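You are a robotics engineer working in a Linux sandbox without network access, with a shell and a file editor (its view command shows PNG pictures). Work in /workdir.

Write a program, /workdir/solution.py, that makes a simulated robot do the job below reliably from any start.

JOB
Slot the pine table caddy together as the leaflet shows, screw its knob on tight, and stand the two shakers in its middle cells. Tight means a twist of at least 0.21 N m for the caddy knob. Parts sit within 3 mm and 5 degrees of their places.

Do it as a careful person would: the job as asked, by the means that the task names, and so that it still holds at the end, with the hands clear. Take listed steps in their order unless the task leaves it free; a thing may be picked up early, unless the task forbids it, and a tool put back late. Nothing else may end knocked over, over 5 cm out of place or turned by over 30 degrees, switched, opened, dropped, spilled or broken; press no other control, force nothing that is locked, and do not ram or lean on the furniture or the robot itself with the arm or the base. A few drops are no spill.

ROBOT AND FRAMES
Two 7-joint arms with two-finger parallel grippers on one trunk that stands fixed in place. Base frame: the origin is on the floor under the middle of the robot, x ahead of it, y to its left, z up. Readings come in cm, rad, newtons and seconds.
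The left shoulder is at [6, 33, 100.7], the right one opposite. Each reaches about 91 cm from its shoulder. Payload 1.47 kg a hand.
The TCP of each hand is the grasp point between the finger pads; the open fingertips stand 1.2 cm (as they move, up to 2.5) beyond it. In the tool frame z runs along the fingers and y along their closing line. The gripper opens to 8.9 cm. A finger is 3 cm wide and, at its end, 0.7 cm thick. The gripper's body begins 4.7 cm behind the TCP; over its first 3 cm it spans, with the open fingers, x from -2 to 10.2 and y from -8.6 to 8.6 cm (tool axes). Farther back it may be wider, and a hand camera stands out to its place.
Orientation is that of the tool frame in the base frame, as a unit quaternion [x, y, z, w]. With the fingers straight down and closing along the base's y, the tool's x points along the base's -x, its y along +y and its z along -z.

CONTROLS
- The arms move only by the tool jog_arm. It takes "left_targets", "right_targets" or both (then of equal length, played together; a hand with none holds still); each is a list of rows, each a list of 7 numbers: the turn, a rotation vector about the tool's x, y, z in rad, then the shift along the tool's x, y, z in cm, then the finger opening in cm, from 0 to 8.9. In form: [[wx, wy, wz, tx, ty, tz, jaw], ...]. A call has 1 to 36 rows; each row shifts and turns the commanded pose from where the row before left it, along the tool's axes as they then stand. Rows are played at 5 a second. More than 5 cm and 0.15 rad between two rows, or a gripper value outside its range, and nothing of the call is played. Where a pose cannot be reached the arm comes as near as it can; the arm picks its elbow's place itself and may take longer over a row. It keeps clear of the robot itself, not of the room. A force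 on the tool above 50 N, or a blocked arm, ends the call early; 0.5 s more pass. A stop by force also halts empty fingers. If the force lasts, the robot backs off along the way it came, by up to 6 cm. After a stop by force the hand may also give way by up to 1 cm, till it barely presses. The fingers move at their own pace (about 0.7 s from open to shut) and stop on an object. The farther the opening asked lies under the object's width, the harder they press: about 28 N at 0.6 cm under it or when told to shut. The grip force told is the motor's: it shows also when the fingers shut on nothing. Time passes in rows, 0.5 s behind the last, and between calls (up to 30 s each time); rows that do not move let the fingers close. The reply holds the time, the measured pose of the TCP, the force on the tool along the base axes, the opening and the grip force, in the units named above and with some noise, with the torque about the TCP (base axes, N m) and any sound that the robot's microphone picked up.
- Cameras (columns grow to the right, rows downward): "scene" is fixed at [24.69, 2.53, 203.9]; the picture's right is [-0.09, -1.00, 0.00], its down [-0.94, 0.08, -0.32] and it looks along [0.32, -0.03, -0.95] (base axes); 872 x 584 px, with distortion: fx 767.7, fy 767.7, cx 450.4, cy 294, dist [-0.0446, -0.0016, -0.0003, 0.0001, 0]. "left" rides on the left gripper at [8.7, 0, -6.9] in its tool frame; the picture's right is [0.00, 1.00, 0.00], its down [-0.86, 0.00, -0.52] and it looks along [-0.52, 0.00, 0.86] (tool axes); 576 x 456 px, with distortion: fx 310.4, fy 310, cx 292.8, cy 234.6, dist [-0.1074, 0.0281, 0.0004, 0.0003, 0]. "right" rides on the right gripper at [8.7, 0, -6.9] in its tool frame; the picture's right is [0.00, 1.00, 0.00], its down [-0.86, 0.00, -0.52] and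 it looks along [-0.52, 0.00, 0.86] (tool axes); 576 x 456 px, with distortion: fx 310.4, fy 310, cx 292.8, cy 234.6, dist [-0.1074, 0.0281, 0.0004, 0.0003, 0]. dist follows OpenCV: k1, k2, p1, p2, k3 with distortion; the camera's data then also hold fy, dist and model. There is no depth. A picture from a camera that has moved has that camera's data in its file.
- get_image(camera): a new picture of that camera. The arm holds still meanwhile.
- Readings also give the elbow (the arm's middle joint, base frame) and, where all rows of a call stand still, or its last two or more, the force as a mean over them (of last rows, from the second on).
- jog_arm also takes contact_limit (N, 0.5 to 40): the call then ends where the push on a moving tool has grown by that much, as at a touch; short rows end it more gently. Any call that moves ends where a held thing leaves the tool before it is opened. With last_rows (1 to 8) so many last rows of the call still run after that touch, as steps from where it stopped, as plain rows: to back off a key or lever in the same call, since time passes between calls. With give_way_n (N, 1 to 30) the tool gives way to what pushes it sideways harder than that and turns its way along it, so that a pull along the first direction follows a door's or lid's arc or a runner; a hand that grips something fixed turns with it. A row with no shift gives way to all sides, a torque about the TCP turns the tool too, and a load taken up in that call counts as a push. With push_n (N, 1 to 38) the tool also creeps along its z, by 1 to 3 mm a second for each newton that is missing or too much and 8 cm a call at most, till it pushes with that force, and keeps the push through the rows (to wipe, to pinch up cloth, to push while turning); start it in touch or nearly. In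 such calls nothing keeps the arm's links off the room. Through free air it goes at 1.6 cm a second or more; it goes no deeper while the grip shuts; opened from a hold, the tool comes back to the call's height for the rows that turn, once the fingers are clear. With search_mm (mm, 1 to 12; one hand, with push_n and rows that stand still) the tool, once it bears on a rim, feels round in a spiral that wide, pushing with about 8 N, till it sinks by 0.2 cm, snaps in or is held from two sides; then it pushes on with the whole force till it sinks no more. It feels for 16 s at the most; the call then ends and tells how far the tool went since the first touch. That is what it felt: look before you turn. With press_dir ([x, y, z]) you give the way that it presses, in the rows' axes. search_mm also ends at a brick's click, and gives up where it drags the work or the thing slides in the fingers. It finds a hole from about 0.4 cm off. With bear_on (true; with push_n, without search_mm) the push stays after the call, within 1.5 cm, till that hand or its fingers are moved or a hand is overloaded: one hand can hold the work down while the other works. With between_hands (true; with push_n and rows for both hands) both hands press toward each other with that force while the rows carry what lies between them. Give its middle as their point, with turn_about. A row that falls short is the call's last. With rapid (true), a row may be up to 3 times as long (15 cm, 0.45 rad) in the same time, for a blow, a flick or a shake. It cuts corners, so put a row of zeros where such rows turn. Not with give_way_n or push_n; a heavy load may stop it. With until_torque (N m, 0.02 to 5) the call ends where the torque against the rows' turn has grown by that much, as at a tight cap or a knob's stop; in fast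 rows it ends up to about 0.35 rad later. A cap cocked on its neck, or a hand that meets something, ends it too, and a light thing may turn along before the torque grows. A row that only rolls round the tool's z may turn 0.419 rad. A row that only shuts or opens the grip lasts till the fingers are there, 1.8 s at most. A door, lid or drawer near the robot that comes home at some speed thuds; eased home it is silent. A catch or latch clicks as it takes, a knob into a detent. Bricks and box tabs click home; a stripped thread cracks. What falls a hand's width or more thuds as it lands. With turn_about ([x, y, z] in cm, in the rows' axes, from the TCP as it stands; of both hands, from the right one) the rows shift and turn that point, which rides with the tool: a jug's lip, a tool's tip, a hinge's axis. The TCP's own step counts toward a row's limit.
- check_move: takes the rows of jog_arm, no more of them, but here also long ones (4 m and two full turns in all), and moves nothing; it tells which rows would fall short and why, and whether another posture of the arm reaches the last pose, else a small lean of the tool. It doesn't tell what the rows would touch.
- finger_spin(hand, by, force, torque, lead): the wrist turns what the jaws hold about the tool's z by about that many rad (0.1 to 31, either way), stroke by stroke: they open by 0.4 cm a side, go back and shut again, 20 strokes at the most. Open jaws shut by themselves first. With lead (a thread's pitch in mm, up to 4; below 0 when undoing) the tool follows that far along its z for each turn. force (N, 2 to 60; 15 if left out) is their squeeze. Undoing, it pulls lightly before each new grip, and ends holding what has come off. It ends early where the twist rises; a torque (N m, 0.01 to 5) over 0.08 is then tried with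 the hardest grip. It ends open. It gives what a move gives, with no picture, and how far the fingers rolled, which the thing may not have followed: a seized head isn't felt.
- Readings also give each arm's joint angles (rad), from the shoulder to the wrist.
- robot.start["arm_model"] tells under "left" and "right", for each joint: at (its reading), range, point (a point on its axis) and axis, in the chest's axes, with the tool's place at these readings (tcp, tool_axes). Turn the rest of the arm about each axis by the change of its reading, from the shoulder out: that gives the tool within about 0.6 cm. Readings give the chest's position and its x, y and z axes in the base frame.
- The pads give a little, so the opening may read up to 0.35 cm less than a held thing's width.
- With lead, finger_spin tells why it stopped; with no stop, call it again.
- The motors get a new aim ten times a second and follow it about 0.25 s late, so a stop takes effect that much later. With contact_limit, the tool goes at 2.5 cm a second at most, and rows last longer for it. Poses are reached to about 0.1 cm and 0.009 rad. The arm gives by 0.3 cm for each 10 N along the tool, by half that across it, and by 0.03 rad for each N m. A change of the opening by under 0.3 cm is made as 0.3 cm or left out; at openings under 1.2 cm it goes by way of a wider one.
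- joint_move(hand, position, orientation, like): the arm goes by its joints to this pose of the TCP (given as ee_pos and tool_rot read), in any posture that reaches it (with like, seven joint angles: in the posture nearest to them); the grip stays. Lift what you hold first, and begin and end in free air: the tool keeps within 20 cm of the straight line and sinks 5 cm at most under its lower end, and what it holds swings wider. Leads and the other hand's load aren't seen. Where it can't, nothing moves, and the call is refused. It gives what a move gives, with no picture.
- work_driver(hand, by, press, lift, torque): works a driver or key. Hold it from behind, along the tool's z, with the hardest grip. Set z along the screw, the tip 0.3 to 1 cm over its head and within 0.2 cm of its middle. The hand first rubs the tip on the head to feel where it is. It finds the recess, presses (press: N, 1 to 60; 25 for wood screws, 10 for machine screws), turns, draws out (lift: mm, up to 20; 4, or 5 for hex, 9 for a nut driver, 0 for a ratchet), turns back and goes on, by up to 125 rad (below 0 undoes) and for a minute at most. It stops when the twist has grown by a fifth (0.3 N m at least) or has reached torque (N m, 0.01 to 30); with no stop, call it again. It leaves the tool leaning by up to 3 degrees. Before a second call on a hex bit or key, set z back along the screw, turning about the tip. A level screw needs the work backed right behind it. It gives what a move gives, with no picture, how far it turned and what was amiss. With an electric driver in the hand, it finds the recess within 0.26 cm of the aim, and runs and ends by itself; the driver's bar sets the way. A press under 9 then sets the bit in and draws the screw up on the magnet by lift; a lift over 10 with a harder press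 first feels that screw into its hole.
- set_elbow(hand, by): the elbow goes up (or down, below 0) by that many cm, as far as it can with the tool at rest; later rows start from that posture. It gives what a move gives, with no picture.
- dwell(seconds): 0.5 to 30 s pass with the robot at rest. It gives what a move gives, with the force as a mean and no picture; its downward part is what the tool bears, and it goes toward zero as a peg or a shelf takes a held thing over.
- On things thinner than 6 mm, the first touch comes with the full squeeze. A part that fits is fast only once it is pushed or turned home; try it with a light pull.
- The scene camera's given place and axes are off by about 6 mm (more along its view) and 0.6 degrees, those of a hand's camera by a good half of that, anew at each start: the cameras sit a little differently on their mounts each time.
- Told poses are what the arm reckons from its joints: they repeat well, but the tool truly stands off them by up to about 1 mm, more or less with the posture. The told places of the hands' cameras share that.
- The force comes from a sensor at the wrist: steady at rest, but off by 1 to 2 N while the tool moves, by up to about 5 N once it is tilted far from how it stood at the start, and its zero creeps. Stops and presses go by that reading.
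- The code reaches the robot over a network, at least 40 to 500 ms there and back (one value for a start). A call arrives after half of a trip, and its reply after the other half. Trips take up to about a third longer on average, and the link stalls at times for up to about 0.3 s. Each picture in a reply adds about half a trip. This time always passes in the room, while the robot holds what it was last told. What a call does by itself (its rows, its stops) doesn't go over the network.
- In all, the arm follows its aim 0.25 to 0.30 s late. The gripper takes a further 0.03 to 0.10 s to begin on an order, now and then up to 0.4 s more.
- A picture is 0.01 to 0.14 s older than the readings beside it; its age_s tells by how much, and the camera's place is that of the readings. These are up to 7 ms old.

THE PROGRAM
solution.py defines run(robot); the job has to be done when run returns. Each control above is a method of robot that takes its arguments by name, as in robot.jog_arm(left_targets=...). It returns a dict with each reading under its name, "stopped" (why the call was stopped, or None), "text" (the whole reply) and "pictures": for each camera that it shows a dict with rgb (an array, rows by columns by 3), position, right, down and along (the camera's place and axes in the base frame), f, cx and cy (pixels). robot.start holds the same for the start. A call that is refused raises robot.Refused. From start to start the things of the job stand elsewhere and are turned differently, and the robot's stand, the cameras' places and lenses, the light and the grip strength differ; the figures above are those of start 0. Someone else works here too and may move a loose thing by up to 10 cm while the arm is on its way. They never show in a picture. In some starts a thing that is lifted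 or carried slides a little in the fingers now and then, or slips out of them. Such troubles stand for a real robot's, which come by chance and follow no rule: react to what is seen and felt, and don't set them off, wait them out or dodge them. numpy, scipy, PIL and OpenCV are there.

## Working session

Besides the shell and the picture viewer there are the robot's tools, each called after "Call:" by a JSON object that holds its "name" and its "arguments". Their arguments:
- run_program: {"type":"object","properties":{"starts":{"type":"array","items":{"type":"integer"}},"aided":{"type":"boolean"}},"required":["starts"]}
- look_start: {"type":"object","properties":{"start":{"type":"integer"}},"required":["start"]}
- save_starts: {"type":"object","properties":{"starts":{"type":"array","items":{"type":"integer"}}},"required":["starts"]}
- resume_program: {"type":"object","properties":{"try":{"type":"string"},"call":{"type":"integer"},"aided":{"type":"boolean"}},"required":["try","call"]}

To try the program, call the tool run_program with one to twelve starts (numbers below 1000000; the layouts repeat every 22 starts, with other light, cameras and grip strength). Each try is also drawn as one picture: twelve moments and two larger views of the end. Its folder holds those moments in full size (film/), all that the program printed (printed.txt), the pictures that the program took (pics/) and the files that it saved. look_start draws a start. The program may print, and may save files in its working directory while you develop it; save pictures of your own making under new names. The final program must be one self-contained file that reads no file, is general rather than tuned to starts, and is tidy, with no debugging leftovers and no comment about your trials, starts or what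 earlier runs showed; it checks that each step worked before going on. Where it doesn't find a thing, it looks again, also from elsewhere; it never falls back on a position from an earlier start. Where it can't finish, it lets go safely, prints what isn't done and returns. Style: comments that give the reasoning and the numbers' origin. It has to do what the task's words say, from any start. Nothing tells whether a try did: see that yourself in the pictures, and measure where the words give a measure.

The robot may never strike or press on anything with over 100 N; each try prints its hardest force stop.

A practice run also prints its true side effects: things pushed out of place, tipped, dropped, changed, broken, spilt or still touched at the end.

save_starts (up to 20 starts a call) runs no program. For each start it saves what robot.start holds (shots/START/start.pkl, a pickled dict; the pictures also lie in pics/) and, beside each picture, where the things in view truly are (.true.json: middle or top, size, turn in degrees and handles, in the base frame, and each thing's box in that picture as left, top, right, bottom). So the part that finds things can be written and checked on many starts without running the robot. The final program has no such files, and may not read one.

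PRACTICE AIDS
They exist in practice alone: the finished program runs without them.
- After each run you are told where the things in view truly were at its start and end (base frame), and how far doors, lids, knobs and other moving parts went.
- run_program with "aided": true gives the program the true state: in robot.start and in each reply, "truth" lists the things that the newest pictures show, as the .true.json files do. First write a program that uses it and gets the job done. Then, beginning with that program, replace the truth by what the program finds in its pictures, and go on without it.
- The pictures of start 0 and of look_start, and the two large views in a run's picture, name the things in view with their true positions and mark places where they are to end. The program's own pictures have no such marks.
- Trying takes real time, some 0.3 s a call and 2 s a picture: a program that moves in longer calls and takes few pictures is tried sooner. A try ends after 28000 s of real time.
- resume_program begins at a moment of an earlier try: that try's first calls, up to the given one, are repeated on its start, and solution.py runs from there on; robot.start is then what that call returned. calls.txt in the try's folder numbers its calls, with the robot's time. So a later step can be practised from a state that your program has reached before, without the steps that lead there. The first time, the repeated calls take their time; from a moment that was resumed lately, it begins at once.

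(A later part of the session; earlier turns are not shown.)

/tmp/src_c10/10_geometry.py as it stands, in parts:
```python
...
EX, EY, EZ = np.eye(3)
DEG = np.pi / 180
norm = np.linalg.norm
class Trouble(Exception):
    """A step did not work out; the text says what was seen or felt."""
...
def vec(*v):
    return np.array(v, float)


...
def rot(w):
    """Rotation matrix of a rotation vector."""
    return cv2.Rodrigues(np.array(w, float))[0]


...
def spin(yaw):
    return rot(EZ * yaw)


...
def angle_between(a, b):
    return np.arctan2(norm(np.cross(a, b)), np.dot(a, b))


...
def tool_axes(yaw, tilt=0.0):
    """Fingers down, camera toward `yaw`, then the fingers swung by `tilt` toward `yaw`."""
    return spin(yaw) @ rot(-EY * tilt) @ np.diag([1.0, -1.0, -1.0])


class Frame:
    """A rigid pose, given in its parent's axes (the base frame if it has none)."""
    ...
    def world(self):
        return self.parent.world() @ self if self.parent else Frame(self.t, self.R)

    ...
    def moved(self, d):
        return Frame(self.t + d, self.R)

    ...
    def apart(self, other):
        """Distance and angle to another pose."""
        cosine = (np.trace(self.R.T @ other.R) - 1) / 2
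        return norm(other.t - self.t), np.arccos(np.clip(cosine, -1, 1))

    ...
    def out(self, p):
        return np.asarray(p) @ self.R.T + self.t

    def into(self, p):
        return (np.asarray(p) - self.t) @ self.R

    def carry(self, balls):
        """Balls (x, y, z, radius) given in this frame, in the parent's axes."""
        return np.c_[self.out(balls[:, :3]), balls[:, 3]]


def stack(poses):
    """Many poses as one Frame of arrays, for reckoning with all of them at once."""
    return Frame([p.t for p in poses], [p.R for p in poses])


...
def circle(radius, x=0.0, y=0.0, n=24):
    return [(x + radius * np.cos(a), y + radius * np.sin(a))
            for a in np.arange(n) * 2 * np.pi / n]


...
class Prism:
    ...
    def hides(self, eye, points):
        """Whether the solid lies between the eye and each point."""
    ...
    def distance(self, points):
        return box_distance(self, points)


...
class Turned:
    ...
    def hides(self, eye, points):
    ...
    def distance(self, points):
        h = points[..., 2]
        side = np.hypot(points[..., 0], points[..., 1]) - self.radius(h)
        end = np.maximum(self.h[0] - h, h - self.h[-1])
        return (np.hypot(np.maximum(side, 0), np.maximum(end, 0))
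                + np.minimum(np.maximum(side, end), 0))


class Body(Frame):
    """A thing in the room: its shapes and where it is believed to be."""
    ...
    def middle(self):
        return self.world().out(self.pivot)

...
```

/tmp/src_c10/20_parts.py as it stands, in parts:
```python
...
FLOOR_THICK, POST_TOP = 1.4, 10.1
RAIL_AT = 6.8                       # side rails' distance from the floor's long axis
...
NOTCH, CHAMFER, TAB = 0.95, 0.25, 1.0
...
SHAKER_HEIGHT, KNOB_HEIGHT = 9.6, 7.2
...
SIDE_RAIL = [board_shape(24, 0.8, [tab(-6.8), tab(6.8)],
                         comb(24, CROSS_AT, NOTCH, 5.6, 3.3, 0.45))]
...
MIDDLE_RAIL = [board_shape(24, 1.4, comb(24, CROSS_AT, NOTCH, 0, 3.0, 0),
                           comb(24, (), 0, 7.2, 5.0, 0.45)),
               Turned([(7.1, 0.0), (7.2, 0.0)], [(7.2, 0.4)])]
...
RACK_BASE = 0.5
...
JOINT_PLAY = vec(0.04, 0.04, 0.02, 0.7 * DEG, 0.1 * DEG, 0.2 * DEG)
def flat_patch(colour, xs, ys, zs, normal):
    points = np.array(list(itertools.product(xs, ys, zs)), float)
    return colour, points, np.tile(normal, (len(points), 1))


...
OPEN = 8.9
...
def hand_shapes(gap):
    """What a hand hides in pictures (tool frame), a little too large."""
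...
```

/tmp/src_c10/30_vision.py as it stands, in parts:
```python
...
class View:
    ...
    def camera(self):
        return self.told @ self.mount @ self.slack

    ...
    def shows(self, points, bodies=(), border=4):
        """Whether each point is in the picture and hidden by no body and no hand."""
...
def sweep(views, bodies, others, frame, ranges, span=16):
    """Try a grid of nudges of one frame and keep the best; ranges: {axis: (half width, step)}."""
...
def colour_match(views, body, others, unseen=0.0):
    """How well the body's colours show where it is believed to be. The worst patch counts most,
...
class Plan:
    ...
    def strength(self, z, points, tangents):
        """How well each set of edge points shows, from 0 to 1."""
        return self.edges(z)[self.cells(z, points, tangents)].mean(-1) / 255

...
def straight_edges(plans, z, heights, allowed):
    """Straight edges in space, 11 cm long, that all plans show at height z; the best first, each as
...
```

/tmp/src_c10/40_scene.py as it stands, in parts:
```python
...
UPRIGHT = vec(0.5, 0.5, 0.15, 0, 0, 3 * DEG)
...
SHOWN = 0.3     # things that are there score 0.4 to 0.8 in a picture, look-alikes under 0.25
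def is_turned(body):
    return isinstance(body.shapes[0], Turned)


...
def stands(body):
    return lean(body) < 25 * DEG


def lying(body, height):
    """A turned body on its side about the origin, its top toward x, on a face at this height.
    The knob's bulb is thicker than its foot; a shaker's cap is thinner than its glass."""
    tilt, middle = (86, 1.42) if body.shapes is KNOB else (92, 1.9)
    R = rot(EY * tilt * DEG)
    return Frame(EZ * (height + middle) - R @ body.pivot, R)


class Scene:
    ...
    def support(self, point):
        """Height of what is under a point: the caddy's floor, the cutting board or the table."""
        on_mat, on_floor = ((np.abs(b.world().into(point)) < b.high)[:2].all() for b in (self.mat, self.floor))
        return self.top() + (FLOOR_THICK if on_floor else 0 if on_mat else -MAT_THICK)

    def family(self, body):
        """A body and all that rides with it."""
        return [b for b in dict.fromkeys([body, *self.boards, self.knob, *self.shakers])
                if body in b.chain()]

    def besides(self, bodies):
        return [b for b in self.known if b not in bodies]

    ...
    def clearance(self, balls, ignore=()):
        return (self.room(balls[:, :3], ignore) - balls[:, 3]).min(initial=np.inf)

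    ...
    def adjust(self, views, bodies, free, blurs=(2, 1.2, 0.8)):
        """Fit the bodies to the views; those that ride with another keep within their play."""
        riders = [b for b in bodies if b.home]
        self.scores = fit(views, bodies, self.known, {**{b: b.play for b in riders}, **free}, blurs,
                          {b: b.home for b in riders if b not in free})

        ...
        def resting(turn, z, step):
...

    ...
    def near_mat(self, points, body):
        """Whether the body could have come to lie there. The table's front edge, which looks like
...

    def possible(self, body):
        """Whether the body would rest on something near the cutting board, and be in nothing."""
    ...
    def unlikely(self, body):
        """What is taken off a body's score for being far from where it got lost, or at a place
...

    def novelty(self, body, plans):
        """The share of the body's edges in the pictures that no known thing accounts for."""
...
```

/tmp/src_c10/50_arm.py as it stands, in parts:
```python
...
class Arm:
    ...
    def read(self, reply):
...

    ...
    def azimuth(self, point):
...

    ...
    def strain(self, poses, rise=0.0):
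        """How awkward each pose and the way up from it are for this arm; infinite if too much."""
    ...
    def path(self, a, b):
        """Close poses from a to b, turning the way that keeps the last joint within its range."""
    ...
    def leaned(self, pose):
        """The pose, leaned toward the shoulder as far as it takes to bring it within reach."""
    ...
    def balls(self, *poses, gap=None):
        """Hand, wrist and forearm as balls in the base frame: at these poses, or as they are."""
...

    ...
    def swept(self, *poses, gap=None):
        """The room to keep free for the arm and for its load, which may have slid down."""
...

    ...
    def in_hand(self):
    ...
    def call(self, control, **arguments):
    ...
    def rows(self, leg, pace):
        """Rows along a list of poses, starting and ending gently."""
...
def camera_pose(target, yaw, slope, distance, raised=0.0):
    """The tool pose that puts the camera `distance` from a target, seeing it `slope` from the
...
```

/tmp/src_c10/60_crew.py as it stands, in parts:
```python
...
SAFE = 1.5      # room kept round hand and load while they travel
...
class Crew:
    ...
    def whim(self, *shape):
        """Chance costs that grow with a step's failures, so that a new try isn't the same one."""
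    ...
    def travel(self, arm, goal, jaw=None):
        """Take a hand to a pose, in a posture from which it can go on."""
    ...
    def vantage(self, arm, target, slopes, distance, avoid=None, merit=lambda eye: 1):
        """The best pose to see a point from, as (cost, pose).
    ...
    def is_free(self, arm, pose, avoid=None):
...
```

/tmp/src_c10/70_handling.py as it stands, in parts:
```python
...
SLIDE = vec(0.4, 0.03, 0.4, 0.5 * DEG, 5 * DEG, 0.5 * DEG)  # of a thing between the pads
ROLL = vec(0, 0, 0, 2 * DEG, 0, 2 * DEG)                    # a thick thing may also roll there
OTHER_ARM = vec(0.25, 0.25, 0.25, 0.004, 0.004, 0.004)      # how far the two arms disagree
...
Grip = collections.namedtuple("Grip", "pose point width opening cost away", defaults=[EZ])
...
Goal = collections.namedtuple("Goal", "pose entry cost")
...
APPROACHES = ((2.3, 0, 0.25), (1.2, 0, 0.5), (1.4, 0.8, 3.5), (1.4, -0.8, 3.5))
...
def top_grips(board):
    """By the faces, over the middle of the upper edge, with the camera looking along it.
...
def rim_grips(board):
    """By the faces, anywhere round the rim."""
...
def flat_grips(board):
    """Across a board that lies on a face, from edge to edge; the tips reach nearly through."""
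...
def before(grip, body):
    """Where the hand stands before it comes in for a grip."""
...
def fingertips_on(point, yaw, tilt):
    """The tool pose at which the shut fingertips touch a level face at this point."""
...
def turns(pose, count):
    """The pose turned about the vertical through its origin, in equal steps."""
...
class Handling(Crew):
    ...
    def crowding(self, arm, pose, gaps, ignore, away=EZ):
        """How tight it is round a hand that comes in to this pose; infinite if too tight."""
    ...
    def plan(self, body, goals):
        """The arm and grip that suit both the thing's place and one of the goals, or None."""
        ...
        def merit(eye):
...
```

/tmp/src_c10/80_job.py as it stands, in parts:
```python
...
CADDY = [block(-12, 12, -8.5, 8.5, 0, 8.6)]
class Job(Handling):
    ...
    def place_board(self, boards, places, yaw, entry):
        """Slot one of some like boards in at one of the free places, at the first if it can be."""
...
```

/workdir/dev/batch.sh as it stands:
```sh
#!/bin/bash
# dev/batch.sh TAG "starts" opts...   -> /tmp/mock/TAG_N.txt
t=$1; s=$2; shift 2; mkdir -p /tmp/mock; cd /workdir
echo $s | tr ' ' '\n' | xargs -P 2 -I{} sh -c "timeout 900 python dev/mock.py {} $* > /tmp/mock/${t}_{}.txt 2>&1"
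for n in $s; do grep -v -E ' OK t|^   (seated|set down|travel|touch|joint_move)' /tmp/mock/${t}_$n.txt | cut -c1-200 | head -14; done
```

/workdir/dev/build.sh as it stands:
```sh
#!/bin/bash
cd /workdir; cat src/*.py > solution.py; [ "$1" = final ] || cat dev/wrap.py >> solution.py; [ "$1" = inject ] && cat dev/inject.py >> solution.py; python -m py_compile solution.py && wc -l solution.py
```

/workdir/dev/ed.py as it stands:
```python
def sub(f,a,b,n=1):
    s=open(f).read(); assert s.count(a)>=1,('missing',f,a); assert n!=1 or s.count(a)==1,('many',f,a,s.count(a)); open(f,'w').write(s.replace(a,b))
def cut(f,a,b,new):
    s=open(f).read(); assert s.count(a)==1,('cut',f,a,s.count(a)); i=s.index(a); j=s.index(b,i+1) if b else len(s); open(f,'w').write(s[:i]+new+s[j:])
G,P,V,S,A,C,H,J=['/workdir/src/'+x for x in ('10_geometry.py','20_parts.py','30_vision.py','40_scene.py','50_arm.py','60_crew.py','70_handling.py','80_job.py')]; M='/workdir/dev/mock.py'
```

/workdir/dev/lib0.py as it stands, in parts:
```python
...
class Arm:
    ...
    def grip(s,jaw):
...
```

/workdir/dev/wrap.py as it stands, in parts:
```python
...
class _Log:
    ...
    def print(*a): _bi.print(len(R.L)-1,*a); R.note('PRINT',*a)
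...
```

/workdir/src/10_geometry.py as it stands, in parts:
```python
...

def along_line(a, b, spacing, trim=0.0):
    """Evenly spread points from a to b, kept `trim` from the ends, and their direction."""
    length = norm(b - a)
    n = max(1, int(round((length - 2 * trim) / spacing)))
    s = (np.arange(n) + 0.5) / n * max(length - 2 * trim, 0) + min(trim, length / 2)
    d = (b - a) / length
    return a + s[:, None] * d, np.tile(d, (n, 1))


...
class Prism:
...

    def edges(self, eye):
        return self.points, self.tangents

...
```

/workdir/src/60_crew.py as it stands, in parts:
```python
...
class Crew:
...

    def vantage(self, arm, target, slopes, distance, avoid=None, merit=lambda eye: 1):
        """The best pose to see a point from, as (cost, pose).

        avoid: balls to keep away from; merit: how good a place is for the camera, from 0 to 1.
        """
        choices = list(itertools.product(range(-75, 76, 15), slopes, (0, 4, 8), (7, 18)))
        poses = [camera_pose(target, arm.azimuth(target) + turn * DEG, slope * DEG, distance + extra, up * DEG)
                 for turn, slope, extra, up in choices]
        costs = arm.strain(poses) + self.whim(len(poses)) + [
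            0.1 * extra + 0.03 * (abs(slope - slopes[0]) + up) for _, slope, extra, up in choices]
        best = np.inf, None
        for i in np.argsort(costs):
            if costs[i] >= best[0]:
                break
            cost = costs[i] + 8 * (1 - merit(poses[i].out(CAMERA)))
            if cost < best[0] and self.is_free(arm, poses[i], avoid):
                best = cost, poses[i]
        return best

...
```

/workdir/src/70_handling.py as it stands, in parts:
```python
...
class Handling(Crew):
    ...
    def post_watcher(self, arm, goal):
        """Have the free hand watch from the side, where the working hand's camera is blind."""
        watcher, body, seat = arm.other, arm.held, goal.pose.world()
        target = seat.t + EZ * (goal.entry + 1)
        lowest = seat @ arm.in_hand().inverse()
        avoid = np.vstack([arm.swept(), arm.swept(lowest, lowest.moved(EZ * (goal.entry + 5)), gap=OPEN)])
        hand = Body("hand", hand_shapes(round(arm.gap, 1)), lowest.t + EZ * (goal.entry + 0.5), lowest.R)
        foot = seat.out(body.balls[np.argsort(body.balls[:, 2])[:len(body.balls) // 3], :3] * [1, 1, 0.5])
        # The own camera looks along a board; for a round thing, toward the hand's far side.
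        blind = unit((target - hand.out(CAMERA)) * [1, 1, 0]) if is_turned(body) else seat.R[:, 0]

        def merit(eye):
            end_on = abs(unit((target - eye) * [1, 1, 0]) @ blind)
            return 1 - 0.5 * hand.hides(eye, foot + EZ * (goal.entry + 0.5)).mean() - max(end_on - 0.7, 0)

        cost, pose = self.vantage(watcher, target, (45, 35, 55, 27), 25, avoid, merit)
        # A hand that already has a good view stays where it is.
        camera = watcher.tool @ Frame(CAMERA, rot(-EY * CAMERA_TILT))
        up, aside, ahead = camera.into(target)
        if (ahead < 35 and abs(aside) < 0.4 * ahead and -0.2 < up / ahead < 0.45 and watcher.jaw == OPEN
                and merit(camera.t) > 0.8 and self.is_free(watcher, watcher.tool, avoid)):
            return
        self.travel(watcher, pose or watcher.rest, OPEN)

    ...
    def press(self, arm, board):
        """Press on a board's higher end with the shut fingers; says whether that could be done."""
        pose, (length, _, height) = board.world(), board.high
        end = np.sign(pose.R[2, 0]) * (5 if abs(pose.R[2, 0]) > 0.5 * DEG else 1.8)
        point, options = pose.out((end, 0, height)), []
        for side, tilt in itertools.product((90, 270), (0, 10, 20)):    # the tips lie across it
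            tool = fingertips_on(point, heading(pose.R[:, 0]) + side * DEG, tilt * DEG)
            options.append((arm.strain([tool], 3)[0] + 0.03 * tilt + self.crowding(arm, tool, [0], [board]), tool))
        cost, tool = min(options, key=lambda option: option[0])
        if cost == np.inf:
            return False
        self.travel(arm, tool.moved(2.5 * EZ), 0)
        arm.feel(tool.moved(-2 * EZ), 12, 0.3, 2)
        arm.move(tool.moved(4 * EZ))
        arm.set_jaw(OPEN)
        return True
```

```bash
cd /workdir; cat > /tmp/rewrap.py <<'EOF'
import glob,re,collections
E='''
@20:86
    points, normals = (np.vstack([face[k] for face in faces]) for k in (1, 2))
    return Body(name, shapes, patches=[("wood", points, normals)])
@20:97
    base = flat_patch("grey", (-4, -2, 0, 2, 4), between, [RACK_BASE], EZ)
    rack = Body(name, shapes, patches=[base])
@30:82-83
        bent = np.stack([x * g + 2 * p1 * x * y + p2 * (r + 2 * x * x),
                         y * g + p1 * (r + 2 * y * y) + 2 * p2 * x * y], -1)
        return bent * self.focal + self.centre
@30:114
        self.own, self.owner = own[keep], owner[keep]
        self.uv, self.tangents = uv[keep], tangents[keep]
@30:125
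            radius = 0.25 * min(scale.max(), 30) + 2.5
            i, j = cKDTree(uv).query_pairs(radius, output_type="ndarray").T
@30:145
        vertex = np.clip((a - c) / np.minimum(a - 2 * b + c, -1e-6), -1, 1)     # of a parabola
        self.peak_at = self.steps[1:-1] + 0.25 * vertex
@30:305
        points, tangents = self.old
        cells = np.zeros((self.BINS, len(self.X), len(self.Y)), np.uint8)
@30:330
                layer = np.maximum(xx + yy - 6 * along, 0) * scale.astype(np.float32)
                layer = cv2.blur(layer, (3, 3))
@30:389-390
    """Straight edges in space, 11 cm long, that all plans show at height z: the best first, each
    as a Frame with x along it. An edge from one plan is slid along its lines of sight to suit
    the other plans."""
@30:399
            scores = sum(plan.strength(z, points, span[:, None]) for plan in plans)
            scores = scores * allowed(middle)
@30:415
    rims = TAB * (board.shapes is SIDE_RAIL), height
    for rim, roll in itertools.product(rims, range(0, 360, 12)):
@40:43
            ("side rail", SIDE_RAIL, -6), ("side rail", SIDE_RAIL, 0),
            ("middle rail", MIDDLE_RAIL, 6)])
@40:60
        on_mat, on_floor = ((np.abs(b.world().into(point)) < b.high)[:2].all()
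                            for b in (self.mat, self.floor))
@40:100
        slopes = [(z[i], (z[j] - z[i]) / (h[j] - h[i]), h[i])
                  for i in range(8) for j in range(8, 15)]
@40:146
            ranges = {2: (1.2, 0.3), 3: (0.05, 0.005), 4: (0.05, 0.005)}
            sweep([view], bodies, [], view.slack, ranges, 24)
@40:184
        """The usual ways for a body to rest: (pose about the origin, yaws, whether aslant)."""
@40:196
            pose = Frame(EZ * (self.top() + z) - R @ body.pivot, R)
            return pose, np.arange(0, 360, step) * DEG, True
@40:200-201
        top, yaws = self.top(), np.arange(0, 360, 10) * DEG
        return ([(Frame(EZ * (top + FLOOR_THICK)), [0.0], False), resting(180 * EY, 4.5, 360)]
                + [(lying(body, top + z), yaws, False) for z in (1.3, 7)]
@40:216
            standing = is_turned(body) and stands(body)
            rests = not standing or abs(pose.t[2] - self.support(pose.t)) < 0.8
@40:219
        return (rests and self.near_mat(body.middle(), body)
                and (self.room(core, ignore) < 0.15).mean() < 0.4
@40:238
        """Search the views for a body, fitting the best few places. Returns how well it shows."""
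@40:240
        needed = SHOWN * (1.3 if body in self.boards else 1)
        best = -np.inf, 0.0, body.world(), False
@40:248-250
                fits = [self.scores[b] for b in self.family(body)]
                gaps = sum(seen > 80 and agreement < 0.12 for agreement, seen in fits)
                rank = 0.5 ** gaps * score * (0.4 + 0.6 * self.novelty(body, plans))
                rank -= self.unlikely(body)
                if rank > best[0]:
                    best = rank, score, body.world(), body.tipped
@40:281
                if new and len(places) < 4 and (
                        self.near_mat(body.middle(), body) if body.tipped else self.possible(body)):
@40:291-292
        edges = straight_edges(plans, z, self.top() + np.arange(-0.6, 13, 0.4), lambda p: (
            self.near_mat(p, board) & (norm((p - lost)[:, :2], axis=1) < 28)))
@50:133-134
        cost = (0.025 * np.maximum(7 - spare, 0) ** 2 + (turn / 1.9) ** 4 + 0.25 * roll ** 2
                + 3 * (bend < 0) + (0.35 / np.maximum(np.abs(bend), 0.17)) ** 3
                + (1 + fingers_up) ** 2 + crossing)
@50:145
        poses = [(a.toward(b, s), yaws[0] + s * (yaws[1] - yaws[0]))
                 for s in np.arange(1, n + 1) / n]
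@50:169
        return np.vstack([(pose @ self.in_hand()).carry(self.held.balls)
                          for pose in poses or [self.tool]])
@50:181
        """The tool's pose over where the load came from, with its underside at this height."""
@50:211
            targets = {self.side + "_targets": rows[first:first + 36]}
            stopped = self.call("jog_arm", **targets, **options)
@50:221
        full = int(np.ceil(effort[-1] - 1.25))
        steps = [0.5] + [1] * full + [0.5, 0.25] if effort[-1] > 0.6 else [1]
@50:298
        hands = [Body("hand", hand_shapes(round(arm.gap, 1)), arm.tool.t, arm.tool.R)
                 for arm in (self, self.other)]
@60:41-44
        poses, lifts, load = [first, *arm.path(first, last)], [0], scene.family(arm.held)
        for pose in poses:
            lifts.append(max(lifts[-1] - 3, 0))
            while scene.clearance(arm.swept(arm.leaned(pose.moved(lifts[-1] * EZ))), load) < SAFE:
@60:72
                across = [a, a.moved(back * inward), b.moved(on * inward)]
                across += [goal.moved(on * inward), goal] * bool(on)
@60:178-179
        toward = arm.azimuth(target)
        poses = [camera_pose(target, toward + turn * DEG, slope * DEG, distance + extra, up * DEG)
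                 for turn, slope, extra, up in choices]
@60:200
            loose = body in scene.known and not body.parent
            if loose and colour_match([view], body, scene.known, 1) < 0.15:
@60:212
        options = [(*self.vantage(arm, target, slopes, distance), arm)
                   for arm in self.arms if not arm.held]
@60:244
                spot = self.scene.mat.out((x, y + shift * arm.sign, 0))
                pose = arm.leaned(camera_pose(spot, 0, 0, height))
@60:281-282
        racks = scene.long_rack, scene.short_rack
        things = [scene.floor, *racks, *scene.shakers, scene.knob, *scene.boards]
        loose = [b for b in things if b.parent is None]
@60:286
            needed = body not in racks or scene.family(body)[1:]
@60:312-313
            poses = [Frame(place + 3 * EZ * bool(roll),
                           tool_axes(toward, tilt * DEG) @ spin(roll * DEG))
                     for tilt, roll in ((22, 80), (12, 0), (22, -80))]
@70:55
        for back, shift, (room, aside, cost) in itertools.product(
                (1.3, 1.8), (0, -0.7, 0.7), APPROACHES):
@70:57
            tool = Frame(point - R @ vec(shift, aside, back), R)
            yield Grip(tool, point, width, width + room, cost)
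@70:64
    for side, tilt, x, depth in itertools.product(
            (0, 180), range(10, 41, 5), (0, -1, -2.5, -4), (0.6, -1.1)):
@70:92
            places, (0, 180), (0, -12, 12, -25, 25), (0, -12, 12, -24, 24),
            (0.7, -0.15, -0.35), (2.2, 1.1)):
@70:111-112
    elif body.tipped:
        ways = [*top_grips(body), *rim_grips(body), *flat_grips(body)]
    else:
        ways = top_grips(body)
@70:162-163
        costs = (arm.strain(poses, [goal.entry + 1 for goal in goals])
                 + [goal.cost for goal in goals] + self.whim(len(goals)))
        load = self.scene.family(body)
@70:167
            cost = costs[i] + self.crowding(arm, poses[i], (width, width + 1.2), load)
@70:188
        shunned = [3 * sum(np.all(np.less(g.pose.apart(p), (2.5, 20 * DEG))) for p in self.shunned)
                   for g in choices]
@70:190-191
            costs = arm.strain([g.pose for g in choices], 3) + self.whim(len(choices)) + shunned
            options += [(g.cost + cost, arm, g) for g, cost in zip(choices, costs)]
@70:199
                hidden = np.any([b.hides(eye, points) for b in self.scene.besides([body])], 0)
                cost += 5 * hidden.mean() ** 2
@70:225
            jaw = OPEN if grip.away is EZ else grip.opening
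            self.travel(arm, arm.leaned(before(grip, body)), jaw)
@70:266-268
        rim = pose.out(board.balls[:, :3])
        if min(rack.distance(rim).min() for rack in (scene.long_rack, scene.short_rack)) < 0.3:
            raise Trouble(f"the {board.name} is out of reach, and its rack would slide with it")
        rim = rim + 0.4 * EZ    # raised off what it rests on
@70:270-271
        upper = board.middle() + board.high[1] * EZ
        tools = [fingertips_on(upper + x * pose.R[:, 0], yaw * DEG, tilt * DEG)
                 for x in (0, -4, 4) for yaw in range(0, 360, 45) for tilt in (0, 15, 30, 45)]
@70:280-281
                    costs = arm.strain(tools, 4) + arm.strain(stack(tools).moved(shift), 4)
                    options += [(cost - gain, arm, tool, shift)
                                for cost, tool in zip(costs, tools) if cost < np.inf]
@70:283
            if all(self.crowding(arm, tool.moved(share * shift), [0], [board]) < 1.5
                   for share in (0, 0.5, 1)):
@70:288
        """Move a board that can't be taken as it lies: the pads grip it better than the table."""
@70:317-318
        attitudes = [spin(yaw * DEG) @ rot(EY * pitch * DEG) @ rot(EX * roll * DEG)
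                     for yaw in range(0, 360, 30) for pitch in (0, -25, 25, -55, 55)
                     for roll in range(0, 360, 30)]
@70:327
            options += [(costs[i], Frame(poses.t[i], poses.R[i]), grip)
                        for i in np.argsort(costs)[:8]]
@70:334-335
            coming = taker.balls(*(ready.moved(up * EZ) for up in (0, 4, 8, 12)), gap=grip.opening)
            both = np.vstack([giving, coming, taker.balls(taking)])
            if (scene.clearance(both, [board]) > SAFE + 0.5
@70:389
            ranges = {0: (1, 0.125), 2: (1, 0.125), 4: (6 * DEG, DEG)}
            sweep(views, [body], others, pinch, ranges, 24)
@70:450-452
        highest, lift = lowest.moved(EZ * (goal.entry + 5)), EZ * (goal.entry + 0.5)
        avoid = np.vstack([arm.swept(), arm.swept(lowest, highest, gap=OPEN)])
        hand = Body("hand", hand_shapes(round(arm.gap, 1)), lowest.t + lift, lowest.R)
        foot = body.balls[np.argsort(body.balls[:, 2])[:len(body.balls) // 3], :3]
        foot = seat.out(foot * [1, 1, 0.5]) + lift
@70:458
            return 1 - 0.5 * hand.hides(eye, foot).mean() - max(end_on - 0.7, 0)
@70:464-465
        in_picture = ahead < 35 and abs(aside) < 0.4 * ahead and -0.2 < up / ahead < 0.45
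        if (in_picture and watcher.jaw == OPEN and merit(camera.t) > 0.8
                and self.is_free(watcher, watcher.tool, avoid)):
@70:476
        ranges = {0: (0.8, 0.1), 1: (0.8, 0.1), 2: (0.4, 0.4)}
        sweep([side], caddy, scene.known, side.slack, ranges, 20)
@70:493
                scene.floor: UPRIGHT, views[1].slack: OTHER_ARM,
                arm.pinch: SLIDE + ROLL * (arm.gap > 1.5)})
@70:541
            # The post fits to within 1 mm. What stands on the rim is tried a bit to each side.
@70:561
        """Whether a fresh look shows the part in its place already, as after a fall into it."""
@70:571
        """How far a part is off its seat: (sideways, in height, slant); infinite if unseen."""
@70:575-576
        ranges = {0: (side, 0.1), 1: (side, 0.1), 2: (rise, 0.1)}
        sweep(views, [body], scene.known, body, ranges, 24)
        free = np.r_[side / 2, side / 2, rise / 3, vec(6, 6, 2) * side * DEG]
        scene.adjust(views, [body], {body: free})
@70:581
        slant = angle_between(body.R[:, 2], seat.R[:, 2])
        return norm(shift[:, :2], axis=1).max(), shift[:, 2].max(), slant
@70:584
        """Check in pictures that a part sits in its place; a board that stands proud is pressed."""
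@70:592
            body.home, body.tipped = Frame(seat.t, seat.R), False
            body.play = JOINT_PLAY * (3 if is_turned(body) else 1)
@70:609
            cost = arm.strain([tool], 3)[0] + 0.03 * tilt + self.crowding(arm, tool, [0], [board])
            options.append((cost, tool))
@80:26-29
        ignore, options = [scene.mat, *scene.family(scene.floor), *loose], []
        for x, y in itertools.product(np.arange(-7.4, 4), np.arange(-12, 12.1, 0.5)):
            site = Body("site", CADDY, scene.mat.out((x, y, 0)), scene.mat.R @ spin(np.pi / 2))
            if scene.clearance(site.carry(site.balls), ignore) < 1.5:
@80:66
                edge = 0.3 * max(-10 - x, 0) + 0.1 * max(abs(y) - 33, 0)
                edge *= 3 if body is scene.knob else 1
@80:72
                goals += [Goal(p, 1, cost) for p in turns(pose, 1 if body is scene.knob else 18)]
@80:89
        loose = sorted((*scene.shakers, scene.knob), key=lambda b: (not b.parent, not stands(b)))
        for other in loose:
@80:93
            room_to_body = (other.distance(balls[:, :3]) - balls[:, 3]).min()
            against = fallen and stands(other) and room_to_body < 1.2
@80:140
        boards = sorted((b for b in boards if b not in used),
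                        key=lambda b: (bool(b.home), b.parent is None))
@80:155
        places = [(0, y, FLOOR_THICK - TAB) for y in (-RAIL_AT, RAIL_AT)]
        self.place_board(self.scene.side_rails, places, 0, TAB)
@80:217
            groups = itertools.groupby(range(len(yaws)), free.__getitem__)
            runs = [list(run) for is_free, run in groups if is_free]
@80:269
        hover = Frame(scene.floor.out(EZ * (height + 5)), tool_axes(first))
        self.travel(arm, arm.leaned(hover), OPEN)
@80:304
                *[(f"slot in cross board {k + 1}", partial(self.place_cross_board, k))
                  for k in range(4)],
@80:308
                *[(f"stand shaker {k + 1} in its cell", partial(self.place_shaker, k))
                  for k in range(2)]]
'''
ed=collections.defaultdict(list)
for blk in E.split('\n@')[1:]:
    head,_,body=blk.partition('\n'); f,r=head.split(':'); a,_,b=r.partition('-')
    ed[f].append((int(a),int(b or a),body.rstrip('\n').split('\n')))
for f,es in ed.items():
    src=glob.glob('/tmp/src_c10/%s_*.py'%f)[0]; L=open(src).read().split('\n')
    for a,b,new in sorted(es,reverse=True): L[a-1:b]=new
    open('/tmp/srcw/'+src.split('/')[-1],'w').write('\n'.join(L))
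EOF
rm -rf /tmp/srcw; cp -r /tmp/src_c10 /tmp/srcw; python /tmp/rewrap.py; cat /tmp/srcw/*.py > /tmp/w.py; python -m py_compile /tmp/w.py; awk 'length > 100 {print FILENAME":"FNR": "$0}' /tmp/srcw/*.py | sed 's/^.tmp.srcw.//; s/_[a-z]*\.py//'; diff -r /tmp/src_c10 /tmp/srcw | grep '^<' | cut -c1-110 | awk 'length<=102'
```

```text
<         return np.stack([x * g + 2 * p1 * x * y + p2 * (r + 2 * x * x),
<     """Straight edges in space, 11 cm long, that all plans show at height z; the best first, each as
<         edges = straight_edges(plans, z, self.top() + np.arange(-0.6, 13, 0.4),
<                 + (0.35 / np.maximum(np.abs(bend), 0.17)) ** 3 + (1 + fingers_up) ** 2 + crossing)
<         poses, lifts = [first, *arm.path(first, last)], [0]
<             needed = body not in (scene.long_rack, scene.short_rack) or scene.family(body)[1:]
<                  + self.whim(len(goals)))
<             costs = arm.strain([g.pose for g in choices], 3) + self.whim(len(choices))
<         rim = pose.out(board.balls[:, :3]) + 0.4 * EZ       # raised off what it rests on
<                 and merit(camera.t) > 0.8 and self.is_free(watcher, watcher.tool, avoid)):
<         options = []
```

```bash
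cd /workdir; cat > dev/lint.py <<'EOF'
import ast,sys,re,builtins,symtable
f=sys.argv[1]; s=open(f).read(); T=ast.parse(s)
top=set(dir(builtins))
st=symtable.symtable(s,f,'exec')
top|={x.get_name() for x in st.get_symbols() if x.is_assigned() or x.is_imported() or x.is_namespace()}
def walk(t):
    for x in t.get_symbols():
        if x.is_global() and x.is_referenced() and x.get_name() not in top: print('undefined',t.get_name(),x.get_name())
    if t.get_type()=='function':
        def free(t): return {x.get_name() for c in t.get_children() for x in c.get_symbols() if x.is_free()}|{n for c in t.get_children() for n in free(c)}
        fr=free(t)
        for x in t.get_symbols():
            if x.is_local() and not x.is_referenced() and x.get_name() not in fr and x.get_name() not in('_','self','.0'): print('unused',t.get_name(),t.get_lineno(),x.get_name())
    for c in t.get_children(): walk(c)
walk(st)
names=[n.name for n in ast.walk(T) if isinstance(n,(ast.FunctionDef,ast.ClassDef))]+[x.get_name() for x in st.get_symbols() if x.is_assigned() or x.is_imported()]
names+=[n.attr for n in ast.walk(T) if isinstance(n,ast.Attribute) and isinstance(n.ctx,ast.Store)]
for n in sorted(set(names)):
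    if len(re.findall(r'\b'+n+r'\b',s))<2: print('once',n)
loads={n.attr for n in ast.walk(T) if isinstance(n,ast.Attribute) and isinstance(n.ctx,ast.Load)}
for n in {n.attr for n in ast.walk(T) if isinstance(n,ast.Attribute) and isinstance(n.ctx,ast.Store)}-loads: print('attr never read',n)
EOF
python dev/lint.py /tmp/w.py; cat /tmp/c10.txt; ls /tmp/mock/c10*; tail -n3 /tmp/mock/c10*
```

```text
unused circle 156 radius
unused circle 156 x
unused circle 156 y
unused __init__ 183 b
unused edges 212 eye
undefined top self
unused comb 358 width
unused board_shape 371 way
unused board_shape 371 root
unused tab 385 x
unused new_board 426 length
unused new_board 426 half
unused genexpr 431 k
unused hand_shapes 473 s
unused hand_balls 495 tip
unused hand_balls 495 s
unused hand_balls 495 y
unused fit 719 others
unused fit 719 expected
unused fit 719 cameras
unused fit 719 owner
unused fit 719 agree
unused template 874 colour
unused template 874 total
undefined top self
unused besides 1009 bodies
unused lay 1028 z
unused judge 1074 views
unused rests_after_fall 1135 yaws
unused balls 1408 hand
unused balls 1408 elbows
unused balls 1408 wrists
unused rows 1469 pace
unused rows 1469 turn
unused swing_over 1693 high
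unused swing_over 1693 inward
unused lambda 1734 eye
unused vantage 1734 distance
unused vantage 1734 toward
unused look_at 1774 target
unused look_at 1774 slopes
unused look_at 1774 distance
unused survey 1861 needed
unused survey 1861 place
unused turns 2041 pose
unused crowding 2052 arm
unused crowding 2052 pose
unused crowding 2052 poses
unused best_goal 2060 back
unused plan 2085 eye
unused plan 2085 points
unused plan_drag 2169 upper
unused plan_drag 2169 gain
unused plan_meeting 2210 attitudes
unused post_watcher 2359 cost
unused press 2525 length
unused place_board 2674 yaw
unused place_board 2674 entry
unused place_board 2674 scene
unused plan_screwing 2751 holder
unused steps 2847 partial
once KNOB_HEIGHT
once __matmul__
attr never read others
/tmp/mock/c10_1.txt
/tmp/mock/c10_4.txt
==> /tmp/mock/c10_1.txt <==
   seated knob lateral 0.03 high -0.03 lean 0.1
1 put the knob on the post OK t 393 calls 219 pics 72 cpu 68 
1 screw the knob tight OK t 520 calls 286 pics 76 cpu 73 

==> /tmp/mock/c10_4.txt <==
4 slot in cross board 4 OK t 331 calls 186 pics 61 cpu 65 
   seated middle rail lateral 0.01 high -0.03 lean 0.1
4 slot in the middle rail OK t 374 calls 208 pics 68 cpu 70 
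```

```bash
cd /workdir; cat > dev/lint.py <<'EOF'
import ast,sys,re,builtins
f=sys.argv[1]; s=open(f).read(); T=ast.parse(s)
stored={n.id for n in ast.walk(T) if isinstance(n,ast.Name) and isinstance(n.ctx,ast.Store)}
top=set(dir(builtins))|{n.name for n in T.body if isinstance(n,(ast.FunctionDef,ast.ClassDef))}|{(a.asname or a.name) for n in T.body if isinstance(n,(ast.Import,ast.ImportFrom)) for a in n.names}
top|={x.id for n in T.body if isinstance(n,ast.Assign) for x in ast.walk(n) if isinstance(x,ast.Name) and isinstance(x.ctx,ast.Store)}
fs=[n for n in T.body if isinstance(n,ast.FunctionDef)]+[m for n in T.body if isinstance(n,ast.ClassDef) for m in n.body if isinstance(m,ast.FunctionDef)]
for F in fs:
    st={n.id for n in ast.walk(F) if isinstance(n,ast.Name) and isinstance(n.ctx,ast.Store)}|{n.arg for n in ast.walk(F) if isinstance(n,ast.arg)}|{n.name for n in ast.walk(F) if isinstance(n,(ast.FunctionDef,ast.ExceptHandler)) and n is not F and n.name}
    ld={n.id for n in ast.walk(F) if isinstance(n,ast.Name) and isinstance(n.ctx,ast.Load)}
    for n in st-ld-{'_','self'}: print('unused',F.name,n)
    for n in ld-st-top: print('undefined',F.name,n)
names=[n.name for n in ast.walk(T) if isinstance(n,(ast.FunctionDef,ast.ClassDef))]+list(top-set(dir(builtins)))
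for n in sorted(set(names)):
    if len(re.findall(r'\b'+n+r'\b',s))<2: print('once',n)
loads={n.attr for n in ast.walk(T) if isinstance(n,ast.Attribute) and isinstance(n.ctx,ast.Load)}
for n in {n.attr for n in ast.walk(T) if isinstance(n,ast.Attribute) and isinstance(n.ctx,ast.Store)}-loads: print('attr never read',n)
EOF
python dev/lint.py /tmp/w.py; grep -n "circle(" /tmp/w.py; grep -n "KNOB_HEIGHT\|self.others" /tmp/w.py dev/*.py
```

```text
unused edges eye
unused vantage eye
unused post_watcher cost
unused press length
once KNOB_HEIGHT
once __matmul__
attr never read others
156:def circle(radius, x=0.0, y=0.0, n=24):
253:        out = np.tile(np.c_[circle(1, n=16), np.zeros(16)], (5, 1))
263:            ring = np.array(circle(1, n=max(10, int(r * 28))))
/tmp/w.py:184:        self.axis, self.others = axis, [i for i in range(3) if i != axis]
/tmp/w.py:355:SHAKER_HEIGHT, KNOB_HEIGHT = 9.6, 7.2
```

```bash
cd /workdir; cp /tmp/srcw/*.py src/; cat > /tmp/e.py <<'EOF'
exec(open('/workdir/dev/ed.py').read())
cut(G,'def circle(','def along_line','''def circle(n):
    """Points all round the unit circle."""
    angles = np.arange(n) * 2 * np.pi / n
    return np.c_[np.cos(angles), np.sin(angles)]


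''')
sub(G,'np.c_[circle(1, n=16), np.zeros(16)]','np.c_[circle(16), np.zeros(16)]')
sub(G,'np.array(circle(1, n=max(10, int(r * 28))))','circle(max(10, int(r * 28)))')
sub(G,'self.axis, self.others = axis, [i for i in range(3) if i != axis]\n        lines = []','self.axis, lines = axis, []')
sub(G,'''    def edges(self, eye):
        return self.points, self.tangents''','''    def edges(self, _eye):
        return self.points, self.tangents''')
sub(P,'SHAKER_HEIGHT, KNOB_HEIGHT = 9.6, 7.2','SHAKER_HEIGHT = 9.6')
sub(H,'cost, pose = self.vantage(watcher','_, pose = self.vantage(watcher')
sub(H,'pose, (length, _, height) = board.world(), board.high\n        end =','pose, height = board.world(), board.high[2]\n        end =')
sub(C,'merit=lambda eye: 1','merit=lambda _eye: 1')
EOF
python /tmp/e.py; cat src/*.py > /tmp/w.py; python dev/lint.py /tmp/w.py; grep -n "circle(" dev/*.py | head; sleep 200; cat /tmp/c10.txt
```

```text
unused edges _eye
unused vantage _eye
once __matmul__
dev/mock.py:10:    out=[]; c=np.array(circle(1,n=20))
dev/mock.py:82:            if is_turned(a.body) and stands(a.body): lb=a.body.world().carry(np.vstack([a.body.balls[2:],np.c_[circle(1,n=8),np.zeros((8,2))]]))
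dev/phys.py:13:        sh=b.shapes[0]; h=np.r_[sh.h,np.arange(.5,sh.h[-1],.8)]; return np.vstack([np.c_[circle(sh.radius(z),n=14),np.full(14,z)] for z in h])
dev/phys.py:17:        elif sh.r.max()>0: P+=[np.c_[circle(.3,n=6),np.full(6,z)] for z in np.arange(sh.h[-1],sh.h[0],-.4)]
dev/replay.py:42:    for (u,v),x in zip(e.uv,a): cv2.circle(im,(int(((u+.5)*sc-.5)*16),int(((v+.5)*sc-.5)*16)),14,(0,0,255) if x>.4 else (255,0,255),-1,cv2.LINE_AA,4)
dev/vis.py:12:        cv2.circle(im,(int(((u+.5)*sc-.5)*16),int(((v+.5)*sc-.5)*16)),14,(0,0,255) if x>.4 else (255,0,255),-1,cv2.LINE_AA,4)
1 END torque 0.31 t 633 jm 8 in caddy 10 [array([ 0.01, -3.58,  1.4 ]), array([-0.01,  3.55,  1.4 ])]
4 END torque 0.31 t 641 jm 8 in caddy 10 [array([-0.01,  3.58,  1.4 ]), array([-0.  , -3.56,  1.4 ])]
Traceback (most recent call last):
  File "/workdir/dev/mock.py", line 210, in <module>
    if __name__=='__main__': main()
                             ~~~~^^
  File "/workdir/dev/mock.py", line 207, in main
    ok=job.attempt(name,step); print(n,name,'OK' if ok else 'FAILED','t %.0f calls %d pics %d cpu %.0f'%(M.t,M.calls,M.npic,time.time()-t0),job.site.world().t if k==1 and ok else '',flush=True)
  File "/workdir/src/80_job.py", line 327, in attempt
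    step()
    ~~~~^^
  File "/workdir/src/60_crew.py", line 307, in survey
    views = [arm.look() for arm in self.arms]
             ~~~~~~~~^^
  File "/workdir/src/50_arm.py", line 302, in look
    picture = self.robot.get_image(camera=self.side)["pictures"][self.side]
Traceback (most recent call last):
  File "/workdir/dev/mock.py", line 210, in <module>
    if __name__=='__main__': main()
                             ~~~~^^
  File "/workdir/dev/mock.py", line 207, in main
    ok=job.attempt(name,step); print(n,name,'OK' if ok else 'FAILED','t %.0f calls %d pics %d cpu %.0f'%(M.t,M.calls,M.npic,time.time()-t0),job.site.world().t if k==1 and ok else '',flush=True)
  File "/workdir/src/80_job.py", line 327, in attempt
    step()
    ~~~~^^
  File "/workdir/src/60_crew.py", line 307, in survey
    views = [arm.look() for arm in self.arms]
             ~~~~~~~~^^
  File "/workdir/src/50_arm.py", line 302, in look
    picture = self.robot.get_image(camera=self.side)["pictures"][self.side]
```

```bash
cd /workdir; sed -i 's/np.array(circle(1,n=20))/circle(20)/; s/circle(1,n=8)/circle(8)/' dev/mock.py; sed -i 's/circle(sh.radius(z),n=14)/sh.radius(z)*circle(14)/; s/circle(.3,n=6)/.3*circle(6)/' dev/phys.py; dev/batch.sh c11 "9 13" slide=all; cat dev/drops.py | head -40
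```

```text
   SLIDE salt shaker
   SLIDE knob
   SLIDE caddy floor
   SLIDE side rail
   SLIDE side rail
   SLIDE cross board
   SLIDE cross board
   SLIDE cross board
   SLIDE cross board
   SLIDE middle rail
   SLIDE knob
   SLIDE pepper shaker
   SLIDE salt shaker
9 END torque 0.31 t 648 jm 12 in caddy 10 [array([-0.01, -3.58,  1.4 ]), array([-0.02,  3.54,  1.4 ])]
   SLIDE salt shaker
   SLIDE knob
   SLIDE caddy floor
   SLIDE side rail
   SLIDE side rail
   SLIDE cross board
   SLIDE cross board
   SLIDE cross board
   SLIDE cross board
   SLIDE middle rail
   SLIDE knob
   SLIDE salt shaker
   SLIDE pepper shaker
13 END torque 0.31 t 634 jm 9 in caddy 10 [array([0.  , 3.55, 1.4 ]), array([ 0.01, -3.56,  1.4 ])]
"""python dev/drops.py START steps=2,3 seeds=0,1,2 [v=1] [pics=1] [pdb=file]: forks the mock at each step and drops that step's part"""
import sys,io,traceback
exec(compile(open('/workdir/dev/mock.py').read().replace("if __name__=='__main__': main()",""),'mock','exec'),globals())
n=int(sys.argv[1]); loud={k:OPT.pop(k) for k in ('v','pics','loud') if k in OPT}; M=Mock(n); job=Job(M); want=[int(x.split(':')[0]) for x in OPT.get('cases',OPT.get('steps','2,3,4,5,6,7,8,9,11,12')).split(',')]
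def child(k,seed,name,step):
    OPT.update(loud); OPT['slip']='all'; M.rng=np.random.default_rng(1000*n+100*k+seed); t0=M.t; c0=time.time(); buf=io.StringIO(); ho=[0]
    f=Job.hand_over
    def hand_over(s,*a): ho[0]+=1; return f(s,*a)
    Job.hand_over=hand_over
    if OPT.get('hook'): globals().update(seed=seed); exec(open(OPT["hook"]).read(),globals())
    if loud.get('v'):
        tr=job.travel
        def travel(arm,goal,jaw=None): print('   travel',M.calls,arm.side,goal.t,'z',goal.R[:,2],arm.held and arm.held.name); tr(arm,goal,jaw)
        job.travel=travel
    with contextlib.redirect_stdout(sys.stdout if loud else buf):
        try: ok=job.attempt(name,step)
        except Exception: print(traceback.format_exc()[-400:]); ok=False
    L=[l.strip().replace(name+': ','') for l in buf.getvalue().split('\n') if l.strip() and not any(w in l for w in ('SLIP','slipped','seated','set down'))]
    print(f'{n} s{k} r{seed}','ok' if ok else 'FAIL','ho%d t%.0f cpu%.0f'%(ho[0],M.t-t0,time.time()-c0),' | '.join(dict.fromkeys(L)).replace('fell to mat ','').replace('axes up ','')[:330],flush=True)
for k,(name,step) in enumerate(job.steps()[:max(want)+1]):
    if k in want:
        for seed in ([int(c.split(':')[1]) for c in OPT['cases'].split(',') if int(c.split(':')[0])==k] if 'cases' in OPT else map(int,OPT.get('seeds','0,1').split(','))):
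            sys.stdout.flush()
            if os.fork()==0: child(k,seed,name,step); os._exit(0)
            os.wait()
    if k<max(want):
        with contextlib.redirect_stdout(io.StringIO()): ok=job.attempt(name,step)
        if not ok: print(n,'parent failed',name); break
```

```bash
cd /workdir; dev/build.sh inject; rm -rf /tmp/src_020; cp -r src /tmp/src_020
```

```text
2962 solution.py
```

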